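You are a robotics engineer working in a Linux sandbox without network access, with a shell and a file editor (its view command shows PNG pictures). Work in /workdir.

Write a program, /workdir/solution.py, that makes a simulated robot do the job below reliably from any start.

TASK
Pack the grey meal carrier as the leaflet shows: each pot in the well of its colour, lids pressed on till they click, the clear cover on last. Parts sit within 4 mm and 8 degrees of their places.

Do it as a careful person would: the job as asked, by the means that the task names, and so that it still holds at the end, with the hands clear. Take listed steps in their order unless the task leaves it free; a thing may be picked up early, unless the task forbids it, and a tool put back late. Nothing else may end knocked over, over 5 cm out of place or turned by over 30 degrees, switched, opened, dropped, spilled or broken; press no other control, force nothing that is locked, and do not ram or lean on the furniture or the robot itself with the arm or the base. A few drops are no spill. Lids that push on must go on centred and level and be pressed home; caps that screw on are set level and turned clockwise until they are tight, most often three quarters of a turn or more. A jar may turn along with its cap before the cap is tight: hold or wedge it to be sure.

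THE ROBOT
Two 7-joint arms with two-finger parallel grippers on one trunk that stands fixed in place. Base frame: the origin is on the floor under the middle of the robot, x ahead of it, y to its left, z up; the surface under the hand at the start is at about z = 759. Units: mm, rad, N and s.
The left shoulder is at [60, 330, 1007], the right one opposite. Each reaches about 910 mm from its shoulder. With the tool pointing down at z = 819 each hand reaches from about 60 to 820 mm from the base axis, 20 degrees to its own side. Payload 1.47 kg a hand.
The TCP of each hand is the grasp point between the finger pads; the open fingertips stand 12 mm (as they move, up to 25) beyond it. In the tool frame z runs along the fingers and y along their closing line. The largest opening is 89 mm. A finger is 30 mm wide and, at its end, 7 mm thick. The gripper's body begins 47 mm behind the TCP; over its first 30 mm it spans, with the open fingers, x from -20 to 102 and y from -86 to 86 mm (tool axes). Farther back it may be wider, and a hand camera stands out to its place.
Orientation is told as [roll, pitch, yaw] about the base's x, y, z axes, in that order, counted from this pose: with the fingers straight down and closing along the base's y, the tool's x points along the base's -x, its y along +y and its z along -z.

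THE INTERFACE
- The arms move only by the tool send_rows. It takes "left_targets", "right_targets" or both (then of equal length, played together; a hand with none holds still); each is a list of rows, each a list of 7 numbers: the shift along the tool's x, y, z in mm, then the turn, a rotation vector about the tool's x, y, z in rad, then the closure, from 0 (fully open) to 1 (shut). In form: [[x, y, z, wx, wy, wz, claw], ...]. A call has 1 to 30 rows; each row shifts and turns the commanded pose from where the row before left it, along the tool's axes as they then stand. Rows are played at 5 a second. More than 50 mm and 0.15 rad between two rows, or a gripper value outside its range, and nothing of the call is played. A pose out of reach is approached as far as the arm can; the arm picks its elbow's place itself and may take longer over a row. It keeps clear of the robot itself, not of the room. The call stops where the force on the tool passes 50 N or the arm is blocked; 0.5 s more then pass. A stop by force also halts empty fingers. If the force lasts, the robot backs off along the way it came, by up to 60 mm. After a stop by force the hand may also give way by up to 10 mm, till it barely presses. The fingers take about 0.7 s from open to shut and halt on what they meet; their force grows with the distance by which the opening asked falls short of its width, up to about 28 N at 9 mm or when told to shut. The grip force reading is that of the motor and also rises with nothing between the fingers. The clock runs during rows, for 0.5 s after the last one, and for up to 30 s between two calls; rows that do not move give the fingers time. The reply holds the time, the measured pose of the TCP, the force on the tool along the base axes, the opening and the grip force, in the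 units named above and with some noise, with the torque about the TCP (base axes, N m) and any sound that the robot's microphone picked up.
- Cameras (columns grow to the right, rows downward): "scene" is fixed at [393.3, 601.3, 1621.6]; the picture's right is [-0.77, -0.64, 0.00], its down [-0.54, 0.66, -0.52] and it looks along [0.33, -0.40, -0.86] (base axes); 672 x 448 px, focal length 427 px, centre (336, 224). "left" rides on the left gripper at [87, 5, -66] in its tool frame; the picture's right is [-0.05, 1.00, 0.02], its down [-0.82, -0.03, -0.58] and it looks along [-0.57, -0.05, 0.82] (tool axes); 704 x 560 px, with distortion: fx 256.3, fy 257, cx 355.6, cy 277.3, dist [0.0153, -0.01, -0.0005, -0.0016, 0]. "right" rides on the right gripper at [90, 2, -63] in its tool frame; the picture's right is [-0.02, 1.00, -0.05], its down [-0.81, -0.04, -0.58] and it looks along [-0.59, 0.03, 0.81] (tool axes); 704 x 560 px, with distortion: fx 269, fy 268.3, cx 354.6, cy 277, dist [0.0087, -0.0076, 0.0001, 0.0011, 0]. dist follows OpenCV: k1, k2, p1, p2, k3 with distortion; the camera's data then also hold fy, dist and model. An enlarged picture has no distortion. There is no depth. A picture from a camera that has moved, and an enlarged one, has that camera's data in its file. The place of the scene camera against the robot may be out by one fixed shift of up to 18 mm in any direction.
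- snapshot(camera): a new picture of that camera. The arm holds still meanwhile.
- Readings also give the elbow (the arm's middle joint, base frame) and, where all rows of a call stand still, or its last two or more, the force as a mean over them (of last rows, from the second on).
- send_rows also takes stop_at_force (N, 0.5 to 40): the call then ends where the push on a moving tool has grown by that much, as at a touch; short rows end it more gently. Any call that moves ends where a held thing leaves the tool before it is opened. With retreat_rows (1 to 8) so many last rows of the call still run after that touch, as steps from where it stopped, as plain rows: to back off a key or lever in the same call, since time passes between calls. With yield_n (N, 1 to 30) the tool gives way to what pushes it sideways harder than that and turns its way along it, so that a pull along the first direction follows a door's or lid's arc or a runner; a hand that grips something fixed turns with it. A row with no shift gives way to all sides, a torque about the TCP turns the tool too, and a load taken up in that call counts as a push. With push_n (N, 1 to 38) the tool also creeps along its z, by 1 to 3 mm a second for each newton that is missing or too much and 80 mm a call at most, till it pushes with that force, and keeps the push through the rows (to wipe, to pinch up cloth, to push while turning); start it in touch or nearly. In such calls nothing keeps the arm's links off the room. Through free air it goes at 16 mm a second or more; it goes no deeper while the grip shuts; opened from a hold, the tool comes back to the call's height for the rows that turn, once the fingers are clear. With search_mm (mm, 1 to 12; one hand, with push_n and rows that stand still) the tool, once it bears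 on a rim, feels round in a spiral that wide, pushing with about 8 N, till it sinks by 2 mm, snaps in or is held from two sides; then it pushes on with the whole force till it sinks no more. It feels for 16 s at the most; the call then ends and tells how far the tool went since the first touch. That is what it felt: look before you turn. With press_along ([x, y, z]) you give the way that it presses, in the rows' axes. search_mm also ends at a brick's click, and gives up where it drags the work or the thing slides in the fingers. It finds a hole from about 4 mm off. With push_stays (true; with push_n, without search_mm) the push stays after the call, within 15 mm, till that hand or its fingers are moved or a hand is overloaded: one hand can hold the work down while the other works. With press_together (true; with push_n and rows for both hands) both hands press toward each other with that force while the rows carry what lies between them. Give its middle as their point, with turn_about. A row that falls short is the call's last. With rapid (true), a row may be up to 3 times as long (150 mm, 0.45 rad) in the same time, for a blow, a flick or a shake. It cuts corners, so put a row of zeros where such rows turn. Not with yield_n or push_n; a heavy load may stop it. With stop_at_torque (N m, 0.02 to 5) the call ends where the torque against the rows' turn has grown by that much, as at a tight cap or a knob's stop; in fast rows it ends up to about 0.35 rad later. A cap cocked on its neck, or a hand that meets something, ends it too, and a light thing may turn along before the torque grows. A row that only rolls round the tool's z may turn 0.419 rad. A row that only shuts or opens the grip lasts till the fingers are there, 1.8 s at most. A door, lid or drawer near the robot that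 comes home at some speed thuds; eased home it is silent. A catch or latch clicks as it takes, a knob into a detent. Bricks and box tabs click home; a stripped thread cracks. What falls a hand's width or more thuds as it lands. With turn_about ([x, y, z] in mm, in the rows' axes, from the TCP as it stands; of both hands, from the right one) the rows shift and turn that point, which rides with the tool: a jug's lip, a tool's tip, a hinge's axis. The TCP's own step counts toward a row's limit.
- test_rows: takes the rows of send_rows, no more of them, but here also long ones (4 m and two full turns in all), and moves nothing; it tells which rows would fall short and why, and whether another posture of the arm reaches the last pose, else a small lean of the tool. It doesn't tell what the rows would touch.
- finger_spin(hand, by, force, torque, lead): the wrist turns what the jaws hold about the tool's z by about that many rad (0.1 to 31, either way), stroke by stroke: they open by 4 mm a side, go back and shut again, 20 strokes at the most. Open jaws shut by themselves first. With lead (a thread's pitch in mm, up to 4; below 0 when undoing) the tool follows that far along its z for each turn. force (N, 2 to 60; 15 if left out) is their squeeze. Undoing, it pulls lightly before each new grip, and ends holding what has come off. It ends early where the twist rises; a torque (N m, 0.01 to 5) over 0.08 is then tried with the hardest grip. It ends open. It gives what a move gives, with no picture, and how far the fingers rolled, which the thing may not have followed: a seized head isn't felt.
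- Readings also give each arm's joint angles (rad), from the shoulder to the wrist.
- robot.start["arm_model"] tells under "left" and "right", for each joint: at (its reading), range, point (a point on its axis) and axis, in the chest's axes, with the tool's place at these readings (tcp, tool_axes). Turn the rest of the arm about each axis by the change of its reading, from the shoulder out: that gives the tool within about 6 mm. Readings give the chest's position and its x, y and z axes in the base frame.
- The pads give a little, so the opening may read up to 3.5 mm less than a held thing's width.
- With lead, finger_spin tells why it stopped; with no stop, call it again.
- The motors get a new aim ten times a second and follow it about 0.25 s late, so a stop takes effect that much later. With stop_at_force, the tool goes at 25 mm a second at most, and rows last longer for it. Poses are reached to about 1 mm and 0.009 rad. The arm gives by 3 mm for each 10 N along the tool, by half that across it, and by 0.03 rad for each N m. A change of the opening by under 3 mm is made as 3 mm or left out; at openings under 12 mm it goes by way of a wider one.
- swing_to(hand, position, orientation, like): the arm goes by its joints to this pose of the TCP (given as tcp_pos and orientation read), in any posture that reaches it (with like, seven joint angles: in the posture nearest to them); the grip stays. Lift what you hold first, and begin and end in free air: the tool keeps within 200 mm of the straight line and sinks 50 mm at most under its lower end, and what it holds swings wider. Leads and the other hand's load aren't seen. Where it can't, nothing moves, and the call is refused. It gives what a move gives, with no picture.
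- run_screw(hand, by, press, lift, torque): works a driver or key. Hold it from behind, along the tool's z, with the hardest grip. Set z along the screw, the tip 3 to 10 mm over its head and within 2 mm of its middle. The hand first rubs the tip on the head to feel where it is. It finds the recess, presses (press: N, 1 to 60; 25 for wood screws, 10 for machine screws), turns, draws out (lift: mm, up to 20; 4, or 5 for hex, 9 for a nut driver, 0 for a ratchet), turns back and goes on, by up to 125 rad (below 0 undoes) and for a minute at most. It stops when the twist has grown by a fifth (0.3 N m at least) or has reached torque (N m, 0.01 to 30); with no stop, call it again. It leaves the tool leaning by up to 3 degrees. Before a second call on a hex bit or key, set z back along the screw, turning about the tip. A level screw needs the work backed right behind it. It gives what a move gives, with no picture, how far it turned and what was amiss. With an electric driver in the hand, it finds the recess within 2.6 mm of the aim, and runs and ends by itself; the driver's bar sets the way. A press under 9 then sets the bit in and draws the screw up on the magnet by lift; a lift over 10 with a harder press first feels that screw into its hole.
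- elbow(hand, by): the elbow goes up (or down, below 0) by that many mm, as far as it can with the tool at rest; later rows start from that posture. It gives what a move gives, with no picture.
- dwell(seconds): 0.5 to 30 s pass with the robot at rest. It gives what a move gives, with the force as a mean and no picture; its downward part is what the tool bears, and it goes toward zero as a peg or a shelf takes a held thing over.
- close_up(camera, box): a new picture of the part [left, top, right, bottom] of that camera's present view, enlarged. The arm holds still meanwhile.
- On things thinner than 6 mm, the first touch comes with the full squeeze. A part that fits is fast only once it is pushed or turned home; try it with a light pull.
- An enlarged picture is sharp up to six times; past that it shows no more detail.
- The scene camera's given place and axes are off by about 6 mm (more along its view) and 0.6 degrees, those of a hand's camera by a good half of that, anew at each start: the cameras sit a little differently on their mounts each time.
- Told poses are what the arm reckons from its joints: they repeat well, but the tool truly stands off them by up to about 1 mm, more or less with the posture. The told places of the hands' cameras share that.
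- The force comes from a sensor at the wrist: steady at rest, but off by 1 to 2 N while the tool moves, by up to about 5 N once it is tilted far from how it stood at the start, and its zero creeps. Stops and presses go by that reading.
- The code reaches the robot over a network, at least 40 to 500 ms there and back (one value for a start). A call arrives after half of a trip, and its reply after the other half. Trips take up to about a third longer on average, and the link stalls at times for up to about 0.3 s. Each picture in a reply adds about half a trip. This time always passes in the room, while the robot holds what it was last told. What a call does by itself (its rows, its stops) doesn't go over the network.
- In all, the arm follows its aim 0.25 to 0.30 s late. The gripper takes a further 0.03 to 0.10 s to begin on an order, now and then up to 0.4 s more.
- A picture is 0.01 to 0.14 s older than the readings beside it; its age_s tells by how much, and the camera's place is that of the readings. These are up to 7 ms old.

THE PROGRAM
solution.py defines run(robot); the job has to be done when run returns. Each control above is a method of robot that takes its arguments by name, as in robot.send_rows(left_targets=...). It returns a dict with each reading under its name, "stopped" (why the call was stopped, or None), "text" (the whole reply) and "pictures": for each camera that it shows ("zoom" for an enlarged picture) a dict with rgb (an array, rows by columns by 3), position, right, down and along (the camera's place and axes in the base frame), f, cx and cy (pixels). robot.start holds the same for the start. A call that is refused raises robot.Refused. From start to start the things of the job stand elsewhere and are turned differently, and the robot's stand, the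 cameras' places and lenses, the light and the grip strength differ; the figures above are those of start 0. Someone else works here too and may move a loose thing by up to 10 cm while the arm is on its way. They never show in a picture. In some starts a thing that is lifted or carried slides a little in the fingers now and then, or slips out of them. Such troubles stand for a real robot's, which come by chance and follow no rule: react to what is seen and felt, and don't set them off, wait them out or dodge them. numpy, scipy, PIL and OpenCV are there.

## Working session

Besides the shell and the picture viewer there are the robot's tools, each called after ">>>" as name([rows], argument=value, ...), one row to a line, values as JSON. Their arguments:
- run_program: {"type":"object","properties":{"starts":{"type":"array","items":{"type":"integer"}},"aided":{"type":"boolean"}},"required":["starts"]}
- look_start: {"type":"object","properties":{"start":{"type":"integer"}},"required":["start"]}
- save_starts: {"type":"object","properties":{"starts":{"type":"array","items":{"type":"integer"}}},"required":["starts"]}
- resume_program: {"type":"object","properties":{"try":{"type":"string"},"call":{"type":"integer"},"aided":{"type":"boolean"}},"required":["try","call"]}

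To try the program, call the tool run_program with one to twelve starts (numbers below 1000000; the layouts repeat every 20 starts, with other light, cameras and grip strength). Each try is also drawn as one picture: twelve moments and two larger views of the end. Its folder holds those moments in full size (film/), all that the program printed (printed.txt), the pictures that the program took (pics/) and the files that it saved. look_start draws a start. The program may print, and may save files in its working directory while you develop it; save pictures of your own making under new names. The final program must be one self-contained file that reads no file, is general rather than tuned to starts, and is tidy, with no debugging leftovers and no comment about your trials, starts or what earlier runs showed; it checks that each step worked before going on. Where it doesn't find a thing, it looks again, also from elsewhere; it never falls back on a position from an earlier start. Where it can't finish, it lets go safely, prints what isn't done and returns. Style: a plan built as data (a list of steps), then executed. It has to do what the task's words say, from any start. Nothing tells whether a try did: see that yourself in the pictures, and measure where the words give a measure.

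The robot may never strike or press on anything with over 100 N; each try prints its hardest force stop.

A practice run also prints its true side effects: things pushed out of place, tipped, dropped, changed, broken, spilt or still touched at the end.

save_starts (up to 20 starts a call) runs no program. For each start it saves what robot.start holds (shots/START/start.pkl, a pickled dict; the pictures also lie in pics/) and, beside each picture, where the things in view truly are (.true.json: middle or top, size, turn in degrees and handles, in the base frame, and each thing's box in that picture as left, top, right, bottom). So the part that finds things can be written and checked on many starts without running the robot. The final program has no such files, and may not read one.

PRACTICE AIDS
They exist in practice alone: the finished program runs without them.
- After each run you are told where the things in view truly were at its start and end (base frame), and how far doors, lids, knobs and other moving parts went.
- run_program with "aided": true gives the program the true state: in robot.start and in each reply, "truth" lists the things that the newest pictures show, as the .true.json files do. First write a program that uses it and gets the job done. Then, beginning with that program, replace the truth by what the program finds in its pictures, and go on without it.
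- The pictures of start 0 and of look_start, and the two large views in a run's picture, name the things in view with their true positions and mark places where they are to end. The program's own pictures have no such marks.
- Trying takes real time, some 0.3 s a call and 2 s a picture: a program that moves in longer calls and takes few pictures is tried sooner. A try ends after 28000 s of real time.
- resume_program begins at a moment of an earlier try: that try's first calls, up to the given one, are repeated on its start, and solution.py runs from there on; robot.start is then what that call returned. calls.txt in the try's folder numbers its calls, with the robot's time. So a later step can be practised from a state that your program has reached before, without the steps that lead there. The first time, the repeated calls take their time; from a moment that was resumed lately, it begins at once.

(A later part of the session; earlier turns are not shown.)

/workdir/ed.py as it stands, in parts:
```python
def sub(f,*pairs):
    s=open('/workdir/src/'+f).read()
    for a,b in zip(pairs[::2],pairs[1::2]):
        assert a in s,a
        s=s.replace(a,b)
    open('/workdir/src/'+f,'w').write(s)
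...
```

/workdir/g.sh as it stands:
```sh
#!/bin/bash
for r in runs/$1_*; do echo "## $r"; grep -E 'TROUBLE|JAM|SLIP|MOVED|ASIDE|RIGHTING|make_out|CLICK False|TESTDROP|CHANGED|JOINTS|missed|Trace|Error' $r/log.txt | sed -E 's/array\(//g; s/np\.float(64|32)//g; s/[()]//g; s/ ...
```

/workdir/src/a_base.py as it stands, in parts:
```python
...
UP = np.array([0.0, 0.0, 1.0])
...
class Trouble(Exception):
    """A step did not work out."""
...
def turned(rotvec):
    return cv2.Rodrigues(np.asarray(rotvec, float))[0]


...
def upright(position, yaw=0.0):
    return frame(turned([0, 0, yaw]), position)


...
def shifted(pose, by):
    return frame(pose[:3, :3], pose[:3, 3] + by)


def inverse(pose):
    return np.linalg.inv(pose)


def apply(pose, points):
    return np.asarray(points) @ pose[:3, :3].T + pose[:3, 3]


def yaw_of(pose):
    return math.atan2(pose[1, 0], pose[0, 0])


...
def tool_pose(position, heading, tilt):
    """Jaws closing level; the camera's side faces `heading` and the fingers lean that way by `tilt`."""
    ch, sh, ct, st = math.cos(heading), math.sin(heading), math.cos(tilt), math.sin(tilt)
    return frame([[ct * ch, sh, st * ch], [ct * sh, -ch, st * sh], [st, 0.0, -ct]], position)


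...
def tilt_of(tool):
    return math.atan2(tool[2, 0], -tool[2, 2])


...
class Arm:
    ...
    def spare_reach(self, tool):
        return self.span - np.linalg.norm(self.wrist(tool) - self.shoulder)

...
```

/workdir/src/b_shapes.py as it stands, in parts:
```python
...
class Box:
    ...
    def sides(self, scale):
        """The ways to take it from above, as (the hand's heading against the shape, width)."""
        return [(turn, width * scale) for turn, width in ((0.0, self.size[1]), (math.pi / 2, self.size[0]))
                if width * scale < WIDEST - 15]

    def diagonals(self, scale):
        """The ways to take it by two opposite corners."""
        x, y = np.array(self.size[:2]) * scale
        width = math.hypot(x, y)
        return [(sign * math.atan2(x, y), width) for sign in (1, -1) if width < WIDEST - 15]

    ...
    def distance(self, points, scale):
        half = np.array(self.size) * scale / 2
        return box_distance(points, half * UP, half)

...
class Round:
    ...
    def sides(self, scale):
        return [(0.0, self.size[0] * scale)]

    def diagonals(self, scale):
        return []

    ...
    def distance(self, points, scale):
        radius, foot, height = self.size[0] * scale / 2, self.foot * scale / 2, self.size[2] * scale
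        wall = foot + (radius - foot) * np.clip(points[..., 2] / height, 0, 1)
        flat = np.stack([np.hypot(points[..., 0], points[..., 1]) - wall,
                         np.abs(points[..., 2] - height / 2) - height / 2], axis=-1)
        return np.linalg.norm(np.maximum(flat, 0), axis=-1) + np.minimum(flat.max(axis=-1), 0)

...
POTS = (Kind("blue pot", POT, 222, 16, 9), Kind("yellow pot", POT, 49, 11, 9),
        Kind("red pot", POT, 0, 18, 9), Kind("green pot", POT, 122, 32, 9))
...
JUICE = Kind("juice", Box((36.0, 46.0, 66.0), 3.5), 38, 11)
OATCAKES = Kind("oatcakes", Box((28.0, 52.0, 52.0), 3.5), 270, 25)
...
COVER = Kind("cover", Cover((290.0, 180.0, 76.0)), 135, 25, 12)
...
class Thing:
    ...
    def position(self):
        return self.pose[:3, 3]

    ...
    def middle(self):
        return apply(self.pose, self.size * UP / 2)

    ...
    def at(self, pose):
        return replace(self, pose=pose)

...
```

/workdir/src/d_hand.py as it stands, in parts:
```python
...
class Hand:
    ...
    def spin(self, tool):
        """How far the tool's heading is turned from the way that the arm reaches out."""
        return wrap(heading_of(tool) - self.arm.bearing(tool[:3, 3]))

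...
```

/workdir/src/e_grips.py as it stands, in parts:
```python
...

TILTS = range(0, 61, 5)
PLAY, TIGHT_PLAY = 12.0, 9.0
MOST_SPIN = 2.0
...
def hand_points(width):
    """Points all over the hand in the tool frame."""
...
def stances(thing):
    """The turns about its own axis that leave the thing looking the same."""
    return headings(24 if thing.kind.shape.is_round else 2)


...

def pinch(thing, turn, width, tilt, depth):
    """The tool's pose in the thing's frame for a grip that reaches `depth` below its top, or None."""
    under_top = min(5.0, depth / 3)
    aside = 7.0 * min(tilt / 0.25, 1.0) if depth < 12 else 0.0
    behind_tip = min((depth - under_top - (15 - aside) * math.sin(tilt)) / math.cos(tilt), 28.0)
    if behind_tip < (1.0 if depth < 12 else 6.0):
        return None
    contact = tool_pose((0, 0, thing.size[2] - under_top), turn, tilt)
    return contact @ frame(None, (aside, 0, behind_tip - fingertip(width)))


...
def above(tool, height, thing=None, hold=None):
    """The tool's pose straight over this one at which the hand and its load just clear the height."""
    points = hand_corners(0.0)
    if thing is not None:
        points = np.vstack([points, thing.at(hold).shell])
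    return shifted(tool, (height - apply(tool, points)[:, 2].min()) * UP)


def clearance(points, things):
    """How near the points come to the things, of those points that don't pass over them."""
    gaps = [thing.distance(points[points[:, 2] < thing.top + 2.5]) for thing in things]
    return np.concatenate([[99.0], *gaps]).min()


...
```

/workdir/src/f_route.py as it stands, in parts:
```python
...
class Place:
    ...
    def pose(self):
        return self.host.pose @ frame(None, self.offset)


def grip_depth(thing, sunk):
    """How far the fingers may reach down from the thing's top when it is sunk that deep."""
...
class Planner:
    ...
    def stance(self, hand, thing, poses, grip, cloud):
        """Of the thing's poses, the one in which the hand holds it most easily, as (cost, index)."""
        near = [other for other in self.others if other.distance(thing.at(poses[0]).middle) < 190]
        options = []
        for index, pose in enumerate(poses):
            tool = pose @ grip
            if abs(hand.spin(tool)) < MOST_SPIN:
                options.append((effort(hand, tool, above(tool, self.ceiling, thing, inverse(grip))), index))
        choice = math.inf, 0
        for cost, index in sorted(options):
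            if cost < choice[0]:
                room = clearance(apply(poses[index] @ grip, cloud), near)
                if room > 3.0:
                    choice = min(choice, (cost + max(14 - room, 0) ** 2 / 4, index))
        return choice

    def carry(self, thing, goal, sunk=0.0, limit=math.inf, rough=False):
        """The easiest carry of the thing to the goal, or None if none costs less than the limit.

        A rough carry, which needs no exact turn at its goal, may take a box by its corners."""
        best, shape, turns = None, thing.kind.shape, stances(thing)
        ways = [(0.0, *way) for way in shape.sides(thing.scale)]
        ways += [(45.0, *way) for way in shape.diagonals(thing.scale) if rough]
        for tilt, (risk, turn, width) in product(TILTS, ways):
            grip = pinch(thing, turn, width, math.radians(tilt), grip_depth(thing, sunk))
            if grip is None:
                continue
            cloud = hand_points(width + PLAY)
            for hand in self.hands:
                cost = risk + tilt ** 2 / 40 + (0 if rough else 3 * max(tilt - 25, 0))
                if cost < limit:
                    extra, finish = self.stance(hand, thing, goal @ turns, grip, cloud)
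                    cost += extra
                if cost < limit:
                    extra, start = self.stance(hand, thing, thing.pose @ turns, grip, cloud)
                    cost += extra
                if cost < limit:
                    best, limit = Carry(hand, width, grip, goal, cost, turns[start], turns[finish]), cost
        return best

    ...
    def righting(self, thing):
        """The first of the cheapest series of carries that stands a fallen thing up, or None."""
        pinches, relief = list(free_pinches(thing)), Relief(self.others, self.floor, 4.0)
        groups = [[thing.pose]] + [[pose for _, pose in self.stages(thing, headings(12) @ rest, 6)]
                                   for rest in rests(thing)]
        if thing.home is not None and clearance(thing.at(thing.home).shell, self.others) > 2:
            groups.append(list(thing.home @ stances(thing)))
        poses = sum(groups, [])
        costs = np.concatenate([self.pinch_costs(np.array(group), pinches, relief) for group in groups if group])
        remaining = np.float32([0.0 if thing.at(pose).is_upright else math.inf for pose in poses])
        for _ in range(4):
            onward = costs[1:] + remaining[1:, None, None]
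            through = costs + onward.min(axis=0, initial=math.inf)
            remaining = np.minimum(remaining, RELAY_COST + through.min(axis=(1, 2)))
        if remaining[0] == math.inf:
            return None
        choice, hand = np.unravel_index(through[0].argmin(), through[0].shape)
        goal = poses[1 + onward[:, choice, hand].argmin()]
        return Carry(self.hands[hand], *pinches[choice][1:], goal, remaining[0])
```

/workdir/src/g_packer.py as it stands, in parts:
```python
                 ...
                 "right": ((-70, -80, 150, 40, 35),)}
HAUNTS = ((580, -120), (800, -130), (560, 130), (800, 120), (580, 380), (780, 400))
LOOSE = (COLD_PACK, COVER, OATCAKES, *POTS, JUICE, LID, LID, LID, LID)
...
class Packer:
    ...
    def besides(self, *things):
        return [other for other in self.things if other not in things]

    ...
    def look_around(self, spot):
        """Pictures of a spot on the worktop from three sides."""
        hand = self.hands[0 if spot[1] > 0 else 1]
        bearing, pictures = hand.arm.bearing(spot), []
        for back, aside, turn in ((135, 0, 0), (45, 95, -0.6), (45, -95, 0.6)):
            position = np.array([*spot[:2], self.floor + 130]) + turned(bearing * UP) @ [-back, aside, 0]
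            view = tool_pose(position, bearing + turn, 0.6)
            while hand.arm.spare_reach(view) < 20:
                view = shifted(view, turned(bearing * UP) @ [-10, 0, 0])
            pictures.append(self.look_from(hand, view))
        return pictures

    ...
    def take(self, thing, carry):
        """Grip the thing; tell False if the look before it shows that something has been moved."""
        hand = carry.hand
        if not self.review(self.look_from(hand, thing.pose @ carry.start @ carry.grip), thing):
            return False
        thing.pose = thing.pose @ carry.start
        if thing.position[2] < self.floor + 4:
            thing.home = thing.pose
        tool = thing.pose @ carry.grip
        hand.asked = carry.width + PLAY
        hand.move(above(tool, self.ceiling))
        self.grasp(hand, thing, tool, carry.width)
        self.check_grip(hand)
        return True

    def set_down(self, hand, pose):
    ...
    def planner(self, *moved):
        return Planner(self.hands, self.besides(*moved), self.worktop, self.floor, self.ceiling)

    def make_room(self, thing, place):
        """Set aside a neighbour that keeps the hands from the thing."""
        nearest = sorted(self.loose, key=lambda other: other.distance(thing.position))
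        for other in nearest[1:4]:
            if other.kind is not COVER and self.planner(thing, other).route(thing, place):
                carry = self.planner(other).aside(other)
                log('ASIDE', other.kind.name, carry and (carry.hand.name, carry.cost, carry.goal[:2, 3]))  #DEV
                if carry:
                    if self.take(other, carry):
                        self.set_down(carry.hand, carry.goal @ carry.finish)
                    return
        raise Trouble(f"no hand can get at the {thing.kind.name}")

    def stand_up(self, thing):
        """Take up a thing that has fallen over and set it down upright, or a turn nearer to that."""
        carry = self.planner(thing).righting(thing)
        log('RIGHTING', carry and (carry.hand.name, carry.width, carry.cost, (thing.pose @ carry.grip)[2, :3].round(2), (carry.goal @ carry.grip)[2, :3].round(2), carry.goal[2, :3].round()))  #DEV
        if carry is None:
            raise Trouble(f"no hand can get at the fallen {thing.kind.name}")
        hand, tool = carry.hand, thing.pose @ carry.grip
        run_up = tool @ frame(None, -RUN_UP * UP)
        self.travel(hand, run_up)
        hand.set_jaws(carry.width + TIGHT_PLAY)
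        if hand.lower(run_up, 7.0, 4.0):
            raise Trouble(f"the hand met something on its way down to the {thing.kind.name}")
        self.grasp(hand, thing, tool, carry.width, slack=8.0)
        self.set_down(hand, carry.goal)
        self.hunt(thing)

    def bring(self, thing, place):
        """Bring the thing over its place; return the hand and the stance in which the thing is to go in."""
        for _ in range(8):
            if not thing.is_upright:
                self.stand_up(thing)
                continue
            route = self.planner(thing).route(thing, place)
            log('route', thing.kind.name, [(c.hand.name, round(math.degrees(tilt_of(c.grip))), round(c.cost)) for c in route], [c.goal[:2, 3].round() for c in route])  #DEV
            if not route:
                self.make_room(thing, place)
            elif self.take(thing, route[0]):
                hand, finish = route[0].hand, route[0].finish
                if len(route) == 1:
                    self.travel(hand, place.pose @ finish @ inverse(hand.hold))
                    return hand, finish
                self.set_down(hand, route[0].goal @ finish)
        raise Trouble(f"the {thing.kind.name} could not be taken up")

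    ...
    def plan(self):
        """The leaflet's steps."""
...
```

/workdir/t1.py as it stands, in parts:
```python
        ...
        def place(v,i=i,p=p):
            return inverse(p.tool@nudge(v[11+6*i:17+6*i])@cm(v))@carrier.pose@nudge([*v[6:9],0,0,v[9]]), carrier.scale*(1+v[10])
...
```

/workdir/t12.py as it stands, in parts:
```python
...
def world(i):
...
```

>>> run_program(starts=[1,8,13,10,12,14,15,16,17,3], aided=true)

```text
start 1: the program ran to its end; ended at 475 s after 202 calls; force stops 0; side effects: none; picture: runs/016_start1/film.png
truly, at the start (base frame, mm): meal carrier middle [713.0, 114.0, 776.0], turned -96.0 degrees; portion pot middle [526.0, 12.0, 785.0], turned -91.0 degrees; portion pot middle [534.0, 86.0, 785.0], turned -107.0 degrees; portion pot middle [694.0, -148.0, 785.0], turned -91.0 degrees; portion pot middle [692.0, -256.0, 785.0], turned -94.0 degrees; cold pack middle [585.0, 197.0, 788.0], turned 3.0 degrees; apple juice brick middle [913.0, -164.0, 790.0], turned 58.0 degrees; oatcake packet middle [863.0, -104.0, 783.0], turned -137.0 degrees; carrier cover middle [699.0, 380.0, 795.0], turned -10.0 degrees; portion lid middle [573.0, -74.0, 762.0], turned -65.0 degrees; portion lid middle [547.0, -229.0, 762.0], turned -119.0 degrees; portion lid middle [664.0, -83.0, 762.0], turned -76.0 degrees; portion lid middle [625.0, -208.0, 762.0], turned -110.0 degrees
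truly, at the end (base frame, mm): meal carrier middle [713.0, 114.0, 776.0], turned -96.0 degrees; portion pot middle [764.0, 207.0, 797.0], turned -36.0 degrees; portion pot middle [755.0, 128.0, 797.0], turned -142.0 degrees; portion pot middle [683.0, 216.0, 797.0], turned -110.0 degrees; portion pot middle [675.0, 137.0, 797.0], turned -42.0 degrees; cold pack middle [709.0, 68.0, 800.0], turned 84.0 degrees; apple juice brick middle [913.0, -164.0, 790.0], turned 58.0 degrees; oatcake packet middle [863.0, -104.0, 783.0], turned -137.0 degrees; carrier cover middle [699.0, 380.0, 795.0], turned -10.0 degrees; portion lid middle [755.0, 128.0, 823.0], turned -86.0 degrees; portion lid middle [764.0, 207.0, 823.0], turned -109.0 degrees; portion lid middle [683.0, 216.0, 823.0], turned 10.0 degrees; portion lid middle [675.0, 137.0, 823.0], turned -84.0 degrees
Stopped because no hand can get at the juice. Not done: juice into the carrier; oatcakes into the carrier; cover onto the carrier.

start 8: the program ran to its end; ended at 413 s after 223 calls; force stops 0; side effects: none; picture: runs/016_start8/film.png
truly, at the start (base frame, mm): meal carrier middle [665.0, 272.0, 774.0], turned -88.0 degrees; portion pot middle [711.0, -100.0, 782.0], turned -68.0 degrees; portion pot middle [720.0, 29.0, 782.0], turned -73.0 degrees; portion pot middle [518.0, 183.0, 782.0], turned -75.0 degrees; portion pot middle [528.0, 107.0, 782.0], turned -90.0 degrees; cold pack middle [537.0, 330.0, 785.0], turned 8.0 degrees; apple juice brick middle [870.0, -41.0, 787.0], turned 98.0 degrees; oatcake packet middle [842.0, 103.0, 781.0], turned 72.0 degrees; carrier cover middle [593.0, 552.0, 792.0], turned 12.0 degrees; portion lid middle [575.0, 29.0,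 761.0], turned -75.0 degrees; portion lid middle [536.0, -87.0, 761.0], turned -83.0 degrees; portion lid middle [650.0, 25.0, 761.0], turned -83.0 degrees; portion lid middle [643.0, -53.0, 761.0], turned -92.0 degrees
truly, at the end (base frame, mm): meal carrier middle [666.0, 272.0, 774.0], turned -88.0 degrees; portion pot middle [702.0, 368.0, 794.0], turned -37.0 degrees; portion pot middle [704.0, 292.0, 794.0], turned -85.0 degrees; portion pot middle [624.0, 366.0, 794.0], turned -28.0 degrees; portion pot middle [628.0, 288.0, 794.0], turned -117.0 degrees; cold pack middle [669.0, 228.0, 797.0], turned 93.0 degrees; apple juice brick middle [706.0, 175.0, 799.0], turned 93.0 degrees; oatcake packet middle [636.0, 172.0, 792.0], turned 93.0 degrees; carrier cover middle [668.0, 274.0, 821.0], turned -88.0 degrees; portion lid middle [628.0, 288.0, 819.0], turned -87.0 degrees; portion lid middle [624.0, 366.0, 819.0], turned -31.0 degrees; portion lid middle [704.0, 292.0, 819.0], turned -97.0 degrees; portion lid middle [702.0, 368.0, 819.0], turned -30.0 degrees

start 13: the program ran to its end; ended at 285 s after 141 calls; force stops 0; side effects: none; picture: runs/016_start13/film.png
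truly, at the start (base frame, mm): meal carrier middle [732.0, 134.0, 786.0], turned -98.0 degrees; portion pot middle [809.0, -91.0, 795.0], turned -85.0 degrees; portion pot middle [932.0, -210.0, 795.0], turned -107.0 degrees; portion pot middle [688.0, -209.0, 795.0], turned -112.0 degrees; portion pot middle [551.0, 15.0, 795.0], turned -91.0 degrees; cold pack middle [603.0, 220.0, 798.0], turned -7.0 degrees; apple juice brick middle [593.0, 94.0, 799.0], turned -16.0 degrees; oatcake packet middle [747.0, -60.0, 793.0], turned -119.0 degrees; carrier cover middle [715.0, 410.0, 804.0], turned 9.0 degrees; portion lid middle [588.0, -96.0, 773.0], turned -74.0 degrees; portion lid middle [554.0, -184.0, 773.0], turned -98.0 degrees; portion lid middle [668.0, -118.0, 773.0], turned -59.0 degrees; portion lid middle [633.0, -166.0, 773.0], turned -97.0 degrees
truly, at the end (base frame, mm): meal carrier middle [733.0, 134.0, 786.0], turned -98.0 degrees; portion pot middle [782.0, 218.0, 806.0], turned -18.0 degrees; portion pot middle [932.0, -210.0, 795.0], turned -107.0 degrees; portion pot middle [708.0, 229.0, 806.0], turned -105.0 degrees; portion pot middle [699.0, 155.0, 806.0], turned -132.0 degrees; cold pack middle [728.0, 91.0, 809.0], turned 82.0 degrees; apple juice brick middle [593.0, 94.0, 799.0], turned -16.0 degrees; oatcake packet middle [747.0, -60.0, 793.0], turned -119.0 degrees; carrier cover middle [715.0, 410.0, 804.0], turned 9.0 degrees; portion lid middle [588.0, -96.0, 773.0], turned -74.0 degrees; portion lid middle [554.0, -184.0, 773.0], turned -98.0 degrees; portion lid middle [668.0, -118.0, 773.0], turned -59.0 degrees; portion lid middle [633.0, -166.0, 773.0], turned -97.0 degrees
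Stopped because no hand can get at the red pot. Not done: red pot into its well; lid onto the blue pot; lid onto the yellow pot; lid onto the green pot; lid onto the red pot; juice into the carrier; oatcakes into the carrier; cover onto the carrier.

start 10: the program ran to its end; ended at 444 s after 247 calls; force stops 0; side effects: none; picture: runs/016_start10/film.png
truly, at the start (base frame, mm): meal carrier middle [680.0, 210.0, 786.0], turned -94.0 degrees; portion pot middle [722.0, 10.0, 794.0], turned -96.0 degrees; portion pot middle [883.0, -88.0, 794.0], turned -71.0 degrees; portion pot middle [691.0, -131.0, 794.0], turned -130.0 degrees; portion pot middle [823.0, -22.0, 794.0], turned -71.0 degrees; cold pack middle [552.0, 260.0, 797.0], turned 21.0 degrees; apple juice brick middle [541.0, 144.0, 799.0], turned 16.0 degrees; oatcake packet middle [542.0, 71.0, 792.0], turned 8.0 degrees; carrier cover middle [627.0, 498.0, 803.0], turned 12.0 degrees; portion lid middle [532.0, -35.0, 773.0], turned -105.0 degrees; portion lid middle [592.0, -149.0, 773.0], turned -63.0 degrees; portion lid middle [598.0, -1.0, 773.0], turned -71.0 degrees; portion lid middle [629.0, -88.0, 773.0], turned -106.0 degrees
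truly, at the end (base frame, mm): meal carrier middle [680.0, 208.0, 786.0], turned -94.0 degrees; portion pot middle [723.0, 296.0, 805.0], turned -71.0 degrees; portion pot middle [718.0, 222.0, 805.0], turned -75.0 degrees; portion pot middle [650.0, 300.0, 805.0], turned -103.0 degrees; portion pot middle [644.0, 227.0, 805.0], turned -15.0 degrees; cold pack middle [678.0, 165.0, 808.0], turned 86.0 degrees; apple juice brick middle [708.0, 110.0, 810.0], turned 87.0 degrees; oatcake packet middle [641.0, 115.0, 803.0], turned 87.0 degrees; carrier cover middle [681.0, 209.0, 831.0], turned -94.0 degrees; portion lid middle [650.0, 300.0, 830.0], turned -49.0 degrees; portion lid middle [723.0, 296.0, 830.0], turned 8.0 degrees; portion lid middle [644.0, 227.0, 830.0], turned 1.0 degrees; portion lid middle [718.0, 222.0, 830.0], turned -36.0 degrees

start 12: the program ran to its end; ended at 488 s after 266 calls; force stops 0; side effects: none; picture: runs/016_start12/film.png
truly, at the start (base frame, mm): meal carrier middle [714.0, 180.0, 786.0], turned -99.0 degrees; portion pot middle [870.0, -87.0, 795.0], turned -111.0 degrees; portion pot middle [720.0, -167.0, 795.0], turned -85.0 degrees; portion pot middle [716.0, -50.0, 795.0], turned -74.0 degrees; portion pot middle [824.0, -11.0, 795.0], turned -89.0 degrees; cold pack middle [556.0, 243.0, 798.0], turned 38.0 degrees; apple juice brick middle [520.0, 149.0, 800.0], turned 6.0 degrees; oatcake packet middle [533.0, 70.0, 793.0], turned -18.0 degrees; carrier cover middle [699.0, 474.0, 805.0], turned -4.0 degrees; portion lid middle [561.0, -42.0, 773.0], turned -82.0 degrees; portion lid middle [555.0, -172.0, 773.0], turned -132.0 degrees; portion lid middle [622.0, -61.0, 773.0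], turned -97.0 degrees; portion lid middle [637.0, -152.0, 773.0], turned -98.0 degrees
truly, at the end (base frame, mm): meal carrier middle [715.0, 180.0, 786.0], turned -99.0 degrees; portion pot middle [770.0, 270.0, 807.0], turned -40.0 degrees; portion pot middle [758.0, 191.0, 807.0], turned -123.0 degrees; portion pot middle [693.0, 281.0, 807.0], turned -53.0 degrees; portion pot middle [679.0, 204.0, 807.0], turned -53.0 degrees; cold pack middle [709.0, 135.0, 810.0], turned 81.0 degrees; apple juice brick middle [735.0, 74.0, 812.0], turned 81.0 degrees; oatcake packet middle [665.0, 86.0, 805.0], turned 81.0 degrees; carrier cover middle [716.0, 179.0, 835.0], turned -99.0 degrees; portion lid middle [758.0, 191.0, 833.0], turned -64.0 degrees; portion lid middle [693.0, 281.0, 833.0], turned -111.0 degrees; portion lid middle [679.0, 204.0, 833.0], turned -121.0 degrees; portion lid middle [770.0, 270.0, 833.0], turned -33.0 degrees

start 14: the program ran to its end; ended at 496 s after 252 calls; force stops 0; side effects: none; picture: runs/016_start14/film.png
truly, at the start (base frame, mm): meal carrier middle [715.0, 90.0, 779.0], turned -80.0 degrees; portion pot middle [822.0, -72.0, 787.0], turned -116.0 degrees; portion pot middle [742.0, -292.0, 787.0], turned -135.0 degrees; portion pot middle [539.0, -17.0, 787.0], turned -112.0 degrees; portion pot middle [853.0, -172.0, 787.0], turned -117.0 degrees; cold pack middle [572.0, 197.0, 790.0], turned 5.0 degrees; apple juice brick middle [552.0, 57.0, 792.0], turned -7.0 degrees; oatcake packet middle [661.0, -270.0, 785.0], turned -90.0 degrees; carrier cover middle [710.0, 384.0, 796.0], turned -22.0 degrees; portion lid middle [575.0, -96.0, 766.0], turned -89.0 degrees; portion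 lid middle [553.0, -227.0, 766.0], turned -92.0 degrees; portion lid middle [634.0, -117.0, 766.0], turned -105.0 degrees; portion lid middle [718.0, -212.0, 766.0], turned -106.0 degrees
truly, at the end (base frame, mm): meal carrier middle [716.0, 90.0, 779.0], turned -80.0 degrees; portion pot middle [738.0, 186.0, 798.0], turned -1.0 degrees; portion pot middle [750.0, 112.0, 798.0], turned -125.0 degrees; portion pot middle [665.0, 174.0, 798.0], turned -72.0 degrees; portion pot middle [677.0, 101.0, 798.0], turned -49.0 degrees; cold pack middle [725.0, 47.0, 801.0], turned 100.0 degrees; apple juice brick middle [767.0, 1.0, 803.0], turned -80.0 degrees; oatcake packet middle [701.0, -11.0, 796.0], turned -80.0 degrees; carrier cover middle [717.0, 91.0, 824.0], turned -80.0 degrees; portion lid middle [750.0, 112.0, 823.0], turned -108.0 degrees; portion lid middle [665.0, 174.0, 823.0], turned -67.0 degrees; portion lid middle [738.0, 186.0, 823.0], turned -92.0 degrees; portion lid middle [677.0, 101.0, 823.0], turned -68.0 degrees

start 15: the program ran to its end; ended at 519 s after 283 calls; force stops 0; side effects: none; picture: runs/016_start15/film.png
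truly, at the start (base frame, mm): meal carrier middle [709.0, 152.0, 779.0], turned -94.0 degrees; portion pot middle [815.0, -230.0, 788.0], turned -145.0 degrees; portion pot middle [871.0, -109.0, 788.0], turned -90.0 degrees; portion pot middle [751.0, -127.0, 788.0], turned -137.0 degrees; portion pot middle [720.0, -207.0, 788.0], turned -68.0 degrees; cold pack middle [578.0, 233.0, 791.0], turned 20.0 degrees; apple juice brick middle [543.0, 156.0, 793.0], turned 33.0 degrees; oatcake packet middle [540.0, 40.0, 786.0], turned -21.0 degrees; carrier cover middle [691.0, 448.0, 798.0], turned -12.0 degrees; portion lid middle [581.0, -104.0, 766.0], turned -88.0 degrees; portion lid middle [583.0, -180.0, 766.0], turned -63.0 degrees; portion lid middle [647.0, -89.0, 766.0], turned -107.0 degrees; portion lid middle [645.0, -185.0, 766.0], turned -108.0 degrees
truly, at the end (base frame, mm): meal carrier middle [710.0, 151.0, 779.0], turned -94.0 degrees; portion pot middle [755.0, 243.0, 799.0], turned -104.0 degrees; portion pot middle [748.0, 166.0, 799.0], turned -96.0 degrees; portion pot middle [678.0, 247.0, 799.0], turned -143.0 degrees; portion pot middle [673.0, 171.0, 799.0], turned -27.0 degrees; cold pack middle [706.0, 107.0, 802.0], turned 86.0 degrees; apple juice brick middle [738.0, 50.0, 804.0], turned 86.0 degrees; oatcake packet middle [668.0, 55.0, 798.0], turned -94.0 degrees; carrier cover middle [710.0, 151.0, 826.0], turned -94.0 degrees; portion lid middle [673.0, 171.0, 825.0], turned 179.0 degrees; portion lid middle [678.0, 247.0, 825.0], turned -7.0 degrees; portion lid middle [748.0, 166.0, 825.0], turned -36.0 degrees; portion lid middle [755.0, 243.0, 825.0], turned -66.0 degrees

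start 16: the program ran to its end; ended at 455 s after 244 calls; force stops 0; side effects: none; picture: runs/016_start16/film.png
truly, at the start (base frame, mm): meal carrier middle [723.0, 148.0, 779.0], turned -107.0 degrees; portion pot middle [736.0, -93.0, 788.0], turned -110.0 degrees; portion pot middle [823.0, -48.0, 788.0], turned -100.0 degrees; portion pot middle [545.0, 115.0, 788.0], turned -84.0 degrees; portion pot middle [540.0, 34.0, 788.0], turned -85.0 degrees; cold pack middle [572.0, 237.0, 791.0], turned -2.0 degrees; apple juice brick middle [878.0, -161.0, 793.0], turned -85.0 degrees; oatcake packet middle [703.0, -188.0, 786.0], turned 54.0 degrees; carrier cover middle [735.0, 446.0, 798.0], turned -9.0 degrees; portion lid middle [541.0, -66.0, 766.0], turned -63.0 degrees; portion lid middle [532.0, -155.0, 766.0], turned -67.0 degrees; portion lid middle [634.0, -73.0, 766.0], turned -80.0 degrees; portion lid middle [614.0, -145.0, 766.0], turned -64.0 degrees
truly, at the end (base frame, mm): meal carrier middle [724.0, 149.0, 779.0], turned -107.0 degrees; portion pot middle [789.0, 230.0, 800.0], turned -82.0 degrees; portion pot middle [767.0, 154.0, 800.0], turned -102.0 degrees; portion pot middle [715.0, 251.0, 800.0], turned -25.0 degrees; portion pot middle [692.0, 178.0, 800.0], turned 2.0 degrees; cold pack middle [713.0, 106.0, 802.0], turned 73.0 degrees; apple juice brick middle [729.0, 44.0, 804.0], turned -106.0 degrees; oatcake packet middle [662.0, 64.0, 798.0], turned 74.0 degrees; carrier cover middle [724.0, 149.0, 827.0], turned 74.0 degrees; portion lid middle [715.0, 251.0, 825.0], turned 13.0 degrees; portion lid middle [692.0, 178.0, 825.0], turned -38.0 degrees; portion lid middle [767.0, 154.0,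 825.0], turned -67.0 degrees; portion lid middle [789.0, 230.0, 825.0], turned -20.0 degrees

start 17: the program ran to its end; ended at 517 s after 293 calls; force stops 0; side effects: none; picture: runs/016_start17/film.png
truly, at the start (base frame, mm): meal carrier middle [715.0, 202.0, 775.0], turned -75.0 degrees; portion pot middle [752.0, -23.0, 783.0], turned -105.0 degrees; portion pot middle [821.0, -16.0, 783.0], turned -87.0 degrees; portion pot middle [726.0, -170.0, 783.0], turned -112.0 degrees; portion pot middle [870.0, -160.0, 783.0], turned -97.0 degrees; cold pack middle [560.0, 280.0, 786.0], turned 29.0 degrees; apple juice brick middle [570.0, 166.0, 788.0], turned -17.0 degrees; oatcake packet middle [553.0, 43.0, 782.0], turned 17.0 degrees; carrier cover middle [679.0, 463.0, 793.0], turned 11.0 degrees; portion lid middle [567.0, -51.0, 761.0], turned -117.0 degrees; portion lid middle [598.0, -192.0, 761.0], turned -96.0 degrees; portion lid middle [656.0, -52.0, 761.0], turned -83.0 degrees; portion lid middle [646.0, -134.0, 761.0], turned -93.0 degrees
truly, at the end (base frame, mm): meal carrier middle [716.0, 201.0, 775.0], turned -75.0 degrees; portion pot middle [730.0, 304.0, 795.0], turned -90.0 degrees; portion pot middle [750.0, 228.0, 795.0], turned -88.0 degrees; portion pot middle [655.0, 283.0, 795.0], turned -69.0 degrees; portion pot middle [674.0, 208.0, 795.0], turned -83.0 degrees; cold pack middle [729.0, 157.0, 798.0], turned 105.0 degrees; apple juice brick middle [776.0, 114.0, 800.0], turned -75.0 degrees; oatcake packet middle [709.0, 95.0, 793.0], turned 105.0 degrees; carrier cover middle [716.0, 201.0, 822.0], turned -75.0 degrees; portion lid middle [655.0, 283.0, 821.0], turned -72.0 degrees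; portion lid middle [730.0, 304.0, 821.0], turned -10.0 degrees; portion lid middle [674.0, 208.0, 821.0], turned -85.0 degrees; portion lid middle [750.0, 228.0, 821.0], turned -101.0 degrees

start 3: the program ran to its end; ended at 508 s after 248 calls; force stops 0; side effects: none; picture: runs/016_start3/film.png
truly, at the start (base frame, mm): meal carrier middle [694.0, 196.0, 782.0], turned -91.0 degrees; portion pot middle [717.0, -51.0, 790.0], turned -92.0 degrees; portion pot middle [835.0, -141.0, 790.0], turned -117.0 degrees; portion pot middle [837.0, -49.0, 790.0], turned -104.0 degrees; portion pot middle [684.0, -146.0, 790.0], turned -104.0 degrees; cold pack middle [526.0, 262.0, 793.0], turned 28.0 degrees; apple juice brick middle [562.0, 138.0, 795.0], turned -16.0 degrees; oatcake packet middle [505.0, 56.0, 788.0], turned 14.0 degrees; carrier cover middle [658.0, 471.0, 800.0], turned -8.0 degrees; portion lid middle [553.0, -9.0, 768.0], turned -94.0 degrees; portion lid middle [526.0, -106.0, 768.0], turned -100.0 degrees; portion lid middle [634.0, -40.0, 768.0], turned -98.0 degrees; portion lid middle [622.0, -116.0, 768.0], turned -83.0 degrees
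truly, at the end (base frame, mm): meal carrier middle [695.0, 196.0, 782.0], turned -92.0 degrees; portion pot middle [737.0, 289.0, 802.0], turned -64.0 degrees; portion pot middle [733.0, 212.0, 802.0], turned -105.0 degrees; portion pot middle [658.0, 292.0, 802.0], turned -86.0 degrees; portion pot middle [656.0, 215.0, 802.0], turned -136.0 degrees; cold pack middle [694.0, 152.0, 805.0], turned 88.0 degrees; apple juice brick middle [727.0, 96.0, 807.0], turned -91.0 degrees; oatcake packet middle [657.0, 98.0, 800.0], turned 89.0 degrees; carrier cover middle [695.0, 197.0, 829.0], turned -92.0 degrees; portion lid middle [737.0, 289.0, 827.0], turned -64.0 degrees; portion lid middle [656.0, 215.0, 827.0], turned -102.0 degrees; portion lid middle [658.0, 292.0, 827.0], turned -115.0 degrees; portion lid middle [733.0, 212.0, 827.0], turned 13.0 degrees
```

```bash
cd /workdir && cp -r src src_v16 && ./g.sh 016
```

```text
## runs/016_start1
#58 hold 0.78 54.76 CHANGED [-0.2 -0.4 -2.1] -0.22 <0.2 0.2 2.6 t0> <-0.0 -0.0 0.5 t0>
#144 hold 0.92 58.80 CHANGED [0.5 0.3 -1.7] 0.16 <-0.9 -0.2 3.2 t2> <-0.4 0.1 1.5 t2>
ASIDE oatcakes None
TROUBLE no hand can get at the juice
#177 make_out juice [9.5 9.4 9.4] [912.1 -163.5 790.8] 0.85 0 <-0.9 0.5 0.8 y0.4 t0>
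ASIDE oatcakes None
TROUBLE no hand can get at the juice
#183 make_out juice [9.5 9.4 5.3] [912.4 -163.6 790.9] 0.97 0 <-0.6 0.4 0.9 y0.3 t0>
ASIDE oatcakes None
TROUBLE no hand can get at the juice
#189 make_out juice [9.4 9.4 9.4] [912.2 -163.4 790.7] 0.71 0 <-0.8 0.6 0.7 y0.3 t0>
ASIDE oatcakes None
TROUBLE no hand can get at the juice
#195 make_out juice [9.6 9.6 5.6] [912.3 -163.6 790.9] 0.99 0 <-0.7 0.4 0.9 y0.4 t0>
ASIDE oatcakes None
TROUBLE no hand can get at the juice
#201 make_out juice [8.7 8.6 8.6] [912.3 -163.6 791.1] 1.19 0 <-0.7 0.4 1.1 y0.4 t0>
ASIDE oatcakes None
TROUBLE no hand can get at the juice
JOINTS [0.8 1.1 0.8 2.4 0.6 1.3 1.8] [1.2 1.2 0.9 2.4 0.8 1.1 1.1]
## runs/016_start10
#30 hold 0.94 47.21 CHANGED [-1.6 0.1 -0.4] 0.55 <2.5 -0.1 0.2 y-0.1 t0> <1.2 -0.0 -0.2 y-0.1 t0>
MOVED juice 0.86 43.10 <5.0 -3.7 -0.5 y3.6 t0>
MOVED juice 0.92 67.01 <0.4 0.5 -0.4 y-0.3 t0>
JAM
JAM
JOINTS [0.6 1.1 0.8 2.4 0.3 1.2 1.7] [0.6 1.4 0.8 2.4 0.8 1.0 0.7]
## runs/016_start12
missed 52.44 43.90 0.00
TROUBLE the fingers missed the green pot
#122 make_out green pot [8.4 8.4 8.3] [586.8 317.6 794.3] -1.96 2 <-0.2 -0.4 -0.7 t0>
#128 make_out green pot [8.9 8.9 8.8] [587.0 317.6 793.6] -2.61 2 <-0.0 -0.4 -1.4 t0>
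#137 hold 0.92 54.95 CHANGED [-2.5 -1.8 -1.5] 1.82 <1.9 1.1 0.3 t0> <0.1 -0.2 -1.2 t0>
JAM
JOINTS [1.3 1.1 1.6 3.0 0.9 1.4 1.7] [0.7 1.3 0.7 2.4 0.7 1.1 0.6]
## runs/016_start13
#74 hold 1.00 56.46 CHANGED [-1.8 2.1 -0.9] 1.62 <2.2 -2.9 0.2 t0> <0.8 -1.4 -0.7 t0>
TROUBLE no hand can get at the red pot
#116 make_out red pot [8.8 8.8 8.7] [930.9 -210.3 795.7] 0.37 0 <-1.1 -0.3 0.7 t0>
TROUBLE no hand can get at the red pot
#122 make_out red pot [8.6 8.6 8.6] [931.1 -210.1 795.6] 0.37 0 <-0.9 -0.1 0.6 t0>
TROUBLE no hand can get at the red pot
#128 make_out red pot [8.7 8.7 8.6] [931.0 -210.6 795.0] -0.39 1 <-1.0 -0.6 -0.0 t0>
TROUBLE no hand can get at the red pot
#134 make_out red pot [9.1 9.1 9.1] [931.2 -210.5 795.5] 0.16 1 <-0.8 -0.5 0.5 t0>
TROUBLE no hand can get at the red pot
#140 make_out red pot [8.1 7.9 7.9] [931.4 -210.1 794.0] -1.43 1 <-0.6 -0.1 -1.0 t0>
TROUBLE no hand can get at the red pot
JOINTS [0.6 1.0 0.8 2.4 0.5 1.3 1.8] [1.3 1.2 0.9 2.4 0.9 1.2 1.2]
## runs/016_start14
JOINTS [0.6 1.1 0.8 2.4 0.6 1.3 1.9] [2.2 1.3 2.2 2.4 1.2 1.3 1.4]
## runs/016_start15
missed 26.95 21.10 0.20
TROUBLE the fingers missed the oatcakes
#249 make_out oatcakes [9.1 7.7 7.7] [571.8 -16.4 786.6] 0.09 1 <-0.2 -0.4 0.6 y0.1 t0>
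JOINTS [3.1 1.1 2.2 2.8 1.1 1.4 1.8] [0.8 1.3 0.7 2.4 0.7 1.1 0.8]
## runs/016_start16
JOINTS [0.8 1.1 0.8 2.4 0.5 1.4 1.8] [0.9 1.2 0.7 2.4 1.1 1.2 1.9]
## runs/016_start17
#30 hold 1.00 45.53 CHANGED [0.9 0.1 -3.6] -1.07 <1.2 0.2 6.1 y-0.2 t1> <1.5 0.2 2.5 y-0.2 t1>
MOVED yellow pot 0.22 78.20 <0.0 0.9 1.8 t0>
TROUBLE the juice slipped
SLIP [570.8 166.2 49.2] [570.4 166.5]
#235 make_out juice [9.9 9.9 9.9] [577.7 157.3 789.3] -1.14 0 <0.7 -0.7 1.3 y0.7 t0>
TROUBLE the cover slipped
SLIP [679.5 464.0 58.2] [678.5 463.3]
#277 make_out cover [9.6 9.6 9.6] [678.1 472.3 794.2] -4.27 1 <1.1 0.3 1.2 y0.4 t0>
JOINTS [0.9 1.2 0.9 2.9 0.9 1.3 1.7] [0.8 1.2 0.6 2.4 0.7 1.3 0.5]
## runs/016_start3
JOINTS [0.6 1.0 0.8 2.4 0.3 1.3 1.7] [0.6 1.2 0.6 2.4 0.7 1.0 0.5]
## runs/016_start8
#211 hold 1.00 46.60 CHANGED [-0.0 -2.7 -4.6] -1.38 <0.1 0.7 5.5 y-0.4 t0> <0.0 -1.1 1.0 y-0.4 t0>
JAM
JOINTS [0.7 1.2 0.6 2.4 0.3 1.2 1.6] [0.8 1.3 1.3 2.4 2.7 1.1 2.5]
```

```bash
cd /workdir && export OMP_NUM_THREADS=1 && cat > t23.py <<'E'
from t12 import *
for i in (1,21,13,33,18,38):
    P=world(i); far=max(P.things,key=lambda t:t.position[0]); print(i,round(P.carrier.scale,3),P.floor,P.carrier.position[:2],far.kind.name,far.position[:2],round(math.degrees(yaw_of(far.pose))),P.hands[1].arm.shoulder)
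a=P.hands[1].arm; print(a.span,a.wrist_back,a.wrist_aside)
for i,kind in ((13,POTS[2]),(1,JUICE),(1,OATCAKES)):
    P=world(i); j=[t for t in P.things if t.kind is kind][0]; h=P.hands[1]
    for st in P.plan():
        if st.thing is j or st.thing.kind is JUICE: break
        st.thing.pose=st.place.pose; st.thing.packed=True
    print(i,kind.name)
    for turn,width in j.kind.shape.sides(j.scale)+j.kind.shape.diagonals(j.scale):
        for tilt in (35,45,55,60,65):
            g=pinch(j,turn,width,math.radians(tilt),34)
            if g is None: continue
            tool=max((j.pose@s@g for s in stances(j)),key=h.arm.spare_reach)
            print('%.0f %.0f spin %.0f'%(width,tilt,math.degrees(h.spin(tool))),'%.0f %.0f'%(h.arm.spare_reach(tool),h.arm.spare_reach(above(tool,P.ceiling,j,inverse(g)))),'%.1f'%clearance(apply(tool,hand_points(width+PLAY)),P.besides(j)),end=' | ')
        print()
E
python t23.py; grep -B8 -A1 "^missed" runs/016_start12/log.txt | cut -c1-200;  grep -B5 -A1 "^missed" runs/016_start15/log.txt | cut -c1-200; grep -c SWING runs/016*/log.txt
```

```text
1 1.0 757.0 [713. 114.] juice [ 913. -164.] 58 [  60.13 -329.98 1007.  ]
21 1.0 757.0 [713. 114.] juice [ 913. -164.] 58 [  60.23 -329.98 1006.9 ]
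13 0.931 769.0 [732. 134.] red pot [ 932. -210.] -107 [  59.77 -330.02 1007.  ]
33 0.931 769.0 [732. 134.] red pot [ 932. -210.] -107 [  59.77 -330.12 1007.1 ]
18 0.966 767.0 [711. 112.] oatcakes [ 871. -124.] 147 [  60.07 -330.01 1006.8 ]
38 0.966 767.0 [711. 112.] oatcakes [ 871. -124.] 147 [  59.97 -330.01 1006.9 ]
648.8238405282523 246.79069566199541 76.04480609922194
13 red pot
50 35 spin 5 -30 -31 99.0 | 50 45 spin 5 -10 -6 99.0 | 50 55 spin 5 -1 9 99.0 | 50 60 spin 5 1 13 99.0 | 50 65 spin -10 1 15 99.0 | 
1 juice
46 35 spin 47 -59 -63 10.4 | 46 45 spin 47 -44 -45 11.1 | 46 55 spin 47 -34 -31 10.3 | 46 60 spin 47 -31 -26 10.3 | 46 65 spin 47 -29 -21 10.6 | 
36 35 spin -43 -52 -56 32.1 | 36 45 spin -43 -36 -36 30.4 | 36 55 spin -43 -25 -21 24.3 | 36 60 spin -43 -21 -15 1.9 | 36 65 spin -43 -19 -11 -2.5 | 
58 35 spin 85 -143 -149 10.5 | 58 45 spin 85 -146 -150 13.0 | 58 55 spin 85 -151 -151 10.4 | 58 60 spin 85 -154 -152 12.7 | 58 65 spin 85 -157 -153 12.1 | 
58 35 spin 9 -21 -22 2.5 | 58 45 spin 9 -1 3 2.8 | 58 55 spin 9 9 18 2.2 | 58 60 spin 9 11 23 0.8 | 58 65 spin 9 11 26 -1.1 | 
1 oatcakes
52 35 spin 27 2 1 -0.8 | 52 45 spin 27 20 24 -1.0 | 52 55 spin 27 31 40 -0.9 | 52 60 spin 27 35 45 -2.1 | 52 65 spin 27 37 50 -1.9 | 
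28 35 spin -63 -56 -60 27.5 | 28 45 spin -63 -48 -48 25.5 | 28 55 spin -63 -44 -40 23.6 | 28 60 spin -63 -43 -37 5.9 | 28 65 spin -63 -43 -36 -0.7 | 
59 35 spin 55 -42 -45 -7.2 | 59 45 spin 55 -31 -30 -9.5 | 59 55 spin 55 -24 -20 -13.7 | 59 60 spin 55 -22 -16 -16.2 | 59 65 spin 55 -22 -13 -17.1 | 
59 35 spin -1 15 15 2.6 | 59 45 spin -1 34 40 1.3 | 59 55 spin -1 41 54 -0.2 | 59 60 spin -1 42 57 -0.2 | 59 65 spin -1 40 59 -0.0 | 
route green pot [('right', 40, 44), ('left', 10, 5)] [array([570., 245.]), array([769., 269.])]
#96 review green pot 0.81 63.84 [0.9 0.6 0.1] <-0.4 -0.1 0.2 t0>
#100 grip 49.70 16.20 1.00 34.58 [-0.0 0.0 -0.0] <-0.5 -0.1 0.2 t0>
#103 hold 0.97 34.60  [-0.0 0.0 0.6] 0.44 <-0.4 -0.6 -0.6 t1> <-0.3 -0.4 0.0 t1>
   #106 send_rows 216.10 ['stopped in row 9 (right hand): touch']
down -0.69 [0.2 0.4 1.3]
route green pot [('left', 10, 5)] [array([769., 269.])]
#111 review green pot 0.90 71.83 [0.6 0.4 -0.0] <0.6 -0.6 0.6 t0>
missed 52.44 43.90 0.00
TROUBLE the fingers missed the green pot
#234 carrier 0.90 99.47 [0.2 -0.2 0.1] 0.15 <-0.7 0.5 0.2 y0.3 t0>
inspect 1.00 49.54 [0.5 -0.3 -0.0] [0.0 -0.0 0.5] <-0.8 -0.1 0.2 y0.7 t0>
===== oatcakes into the carrier
route oatcakes [('right', 10, 7)] [array([668.,  55.])]
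#237 review oatcakes 0.99 68.31 [0.1 -0.0 0.0] <-0.1 -0.1 -0.1 y-0.1 t0>
missed 26.95 21.10 0.20
TROUBLE the fingers missed the oatcakes
runs/016_start1/log.txt:2
runs/016_start10/log.txt:2
runs/016_start12/log.txt:2
runs/016_start13/log.txt:2
runs/016_start14/log.txt:2
runs/016_start15/log.txt:3
runs/016_start16/log.txt:2
runs/016_start17/log.txt:2
runs/016_start3/log.txt:2
runs/016_start8/log.txt:2
```

```bash
cd /workdir && export OMP_NUM_THREADS=1 && python - <<'E'
from ed import *
sub('e_grips.py','''def pinch(thing, turn, width, tilt, depth):
    """The tool's pose in the thing's frame for a grip that reaches `depth` below its top, or None."""''',
'''def pinch(thing, turn, width, tilt, depth, bite):
    """The tool's pose in the thing's frame for a grip from above, or None.

    The fingers reach at most `depth` below the thing's top and `bite` past its middle."""''','math.cos(tilt), 28.0)','math.cos(tilt), bite)',
'TILTS = range(0, 61, 5)\n','TILTS = range(0, 66, 5)\nBITES = {28.0: 0.0, 17.0: 10.0, 9.0: 30.0}  # with their costs\n')
sub('f_route.py','''        for tilt, (risk, turn, width) in product(TILTS, ways):
            grip = pinch(thing, turn, width, math.radians(tilt), grip_depth(thing, sunk))''','''        for bite, tilt, (risk, turn, width) in product(BITES, TILTS, ways):
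            grip = pinch(thing, turn, width, math.radians(tilt), grip_depth(thing, sunk), bite)''',
'cost = risk + tilt ** 2','cost = risk + BITES[bite] + tilt ** 2',
'''                if room > 3.0:
                    choice = min(choice, (cost + max(14 - room, 0) ** 2 / 4, index))''','''                if room > 1.0:
                    choice = min(choice, (cost + max(14 - room, 0) ** 2 / 4 + 25 * max(3.5 - room, 0), index))''',
'''        if thing.home is not None and clearance(''','''        if not thing.is_upright and thing.home is not None and clearance(''',
'''        remaining = np.float32([0.0 if thing.at(pose).is_upright else math.inf for pose in poses])''',
'''        remaining = np.float32([math.inf] + [0.0 if thing.at(pose).is_upright else math.inf for pose in poses[1:]])''',
'''that stands a fallen thing up, or None.''','''that stands the thing up on a free spot, or None.''')
sub('g_packer.py','''        """Set aside a neighbour that keeps the hands from the thing."""''','''        """Set aside a neighbour that keeps the hands from the thing; tell whether there is one."""''',
'''                    return
        raise Trouble(f"no hand can get at the {thing.kind.name}")''','''                    return True
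        return False''','no hand can get at the fallen {','no hand can get at the {',
'''        """Take up a thing that has fallen over and set it down upright, or a turn nearer to that."""''',
'''        """Pinch a fallen or hemmed-in thing from any side and set it down upright, or a turn nearer to that."""''',
'''            if not thing.is_upright:
                self.stand_up(thing)
                continue
            route = self.planner(thing).route(thing, place)
''','''            route = self.planner(thing).route(thing, place) if thing.is_upright else []
''','''                self.make_room(thing, place)
''','''                if not (thing.is_upright and self.make_room(thing, place)):
                    self.stand_up(thing)
''',
'''        for back, aside, turn in ((135, 0, 0), (45, 95, -0.6), (45, -95, 0.6)):
            position = np.array([*spot[:2], self.floor + 130]) + turned(bearing * UP) @ [-back, aside, 0]
            view = tool_pose(position, bearing + turn, 0.6)
''','''        is_far = np.linalg.norm(spot - hand.arm.shoulder[:2]) > 600
        for back, aside, turn, tilt in FAR_VIEWS if is_far else NEAR_VIEWS:
            position = np.array([*spot, self.floor + 130]) + turned(bearing * UP) @ [-back, aside, 0]
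            view = tool_pose(position, bearing + turn, tilt)
''','HAUNTS = ','''FAR_VIEWS = ((45, 95, -0.6, 0.6), (135, 0, 0, 0.6), (45, -95, 0.6, 0.6))
NEAR_VIEWS = ((80, 95, -0.4, 0.4), (-20, 0, 0, 0.1), (80, -95, 0.4, 0.4))
HAUNTS = ''')
E
cat > t24.py <<'E'
from t12 import *
def one(i,dx,seed):
    P=world(i); txt=''; t0=time.time(); rng=np.random.default_rng(seed)
    for t in P.things: t.pose=shifted(t.pose,[dx,0,0])
    P.worktop=P.worktop+np.float32([dx,0])
    if seed:
        S=[t for t in P.things if t.kind in (*POTS,JUICE,OATCAKES)]; pos=[t.position.copy() for t in S]
        for _ in range(200):
            for t,k in zip(S,rng.permutation(6)): t.pose=upright(pos[k],rng.uniform(-3,3) if pos[k][0]>620 else rng.uniform(-.5,.5))
            if min(o.distance(t.shell).min() for t in S for o in P.besides(t))>12: break
    for st in P.plan():
        t=st.thing; r=P.planner(t).route(t,st.place)
        if not r:
            for o in sorted(P.loose,key=lambda o:o.distance(t.position))[1:4]:
                c=o.kind is not COVER and P.planner(t,o).route(t,st.place) and P.planner(o).aside(o)
                if c: txt+='ASIDE(%d) '%c.cost; o.pose=c.goal; break
            else:
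                c=P.planner(t).righting(t); txt+='RIGHT(%s) '%(c and int(c.cost))
                if c: t.pose=c.goal
            r=P.planner(t).route(t,st.place)
        if not r or max(c.cost for c in r)>65: txt+=t.kind.name[:3]+':'+('+'.join('%s%d(%d)'%(c.hand.name[0],round(math.degrees(tilt_of(c.grip))),c.cost) for c in r) or 'NONE%s'%t.position[:2])+' '
        t.pose=st.place.pose; t.packed=True
    return '%d %s %.0fs'%(i,txt,time.time()-t0)
dx=float(sys.argv[1]); seed=int(sys.argv[2])
print(' || '.join(one(i,dx,seed*(i+1)) for i in range(20)))
E
python t24.py 0 0; python t24.py 0 1; python t24.py 20 2
```

```text
0  2s || 1 jui:r45(144)+l15(15)  12s || 2  1s || 3  1s || 4  1s || 5  1s || 6 red:r45(65)+l10(14)  2s || 7 blu:r35(73)  2s || 8  4s || 9 jui:r35(70)  2s || 10  2s || 11 gre:r45(73)+l10(5)  2s || 12  2s || 13 red:r50(89)+l15(15)  2s || 14  2s || 15  2s || 16  3s || 17  2s || 18 oat:r50(87)+r5(3)  7s || 19  3s
0  2s || 1 red:r35(96) blu:r45(73)+r20(15)  3s || 2  2s || 3  1s || 4  1s || 5  1s || 6  4s || 7  4s || 8  1s || 9  1s || 10  2s || 11 oat:r65(134)+l0(2)  10s || 12  2s || 13 blu:r55(96)+l5(13)  3s || 14  1s || 15  2s || 16  1s || 17  3s || 18  3s || 19  5s
0 yel:r50(83)+l0(2)  4s || 1 jui:r65(155)+l20(19)  10s || 2 oat:r45(70)+l5(3)  5s || 3  4s || 4  1s || 5  2s || 6 blu:r45(92)+l0(11)  3s || 7 red:r45(66)+l15(17)  2s || 8 blu:r50(88)+l20(16) jui:l50(79)+l0(7)  7s || 9  2s || 10 gre:r50(89)+l10(9)  4s || 11 oat:r50(111)+l5(2)  9s || 12 gre:r45(65)+l15(8)  2s || 13 RIGHT(77) RIGHT(None) cov:NONE[735. 410.]  20s || 14  5s || 15  2s || 16 RIGHT(None) cov:NONE[755. 446.]  5s || 17 oat:r35(76)  5s || 18  2s || 19 lid:r35(65)+l15(12) oat:r45(77)+l10(4)  8s
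```

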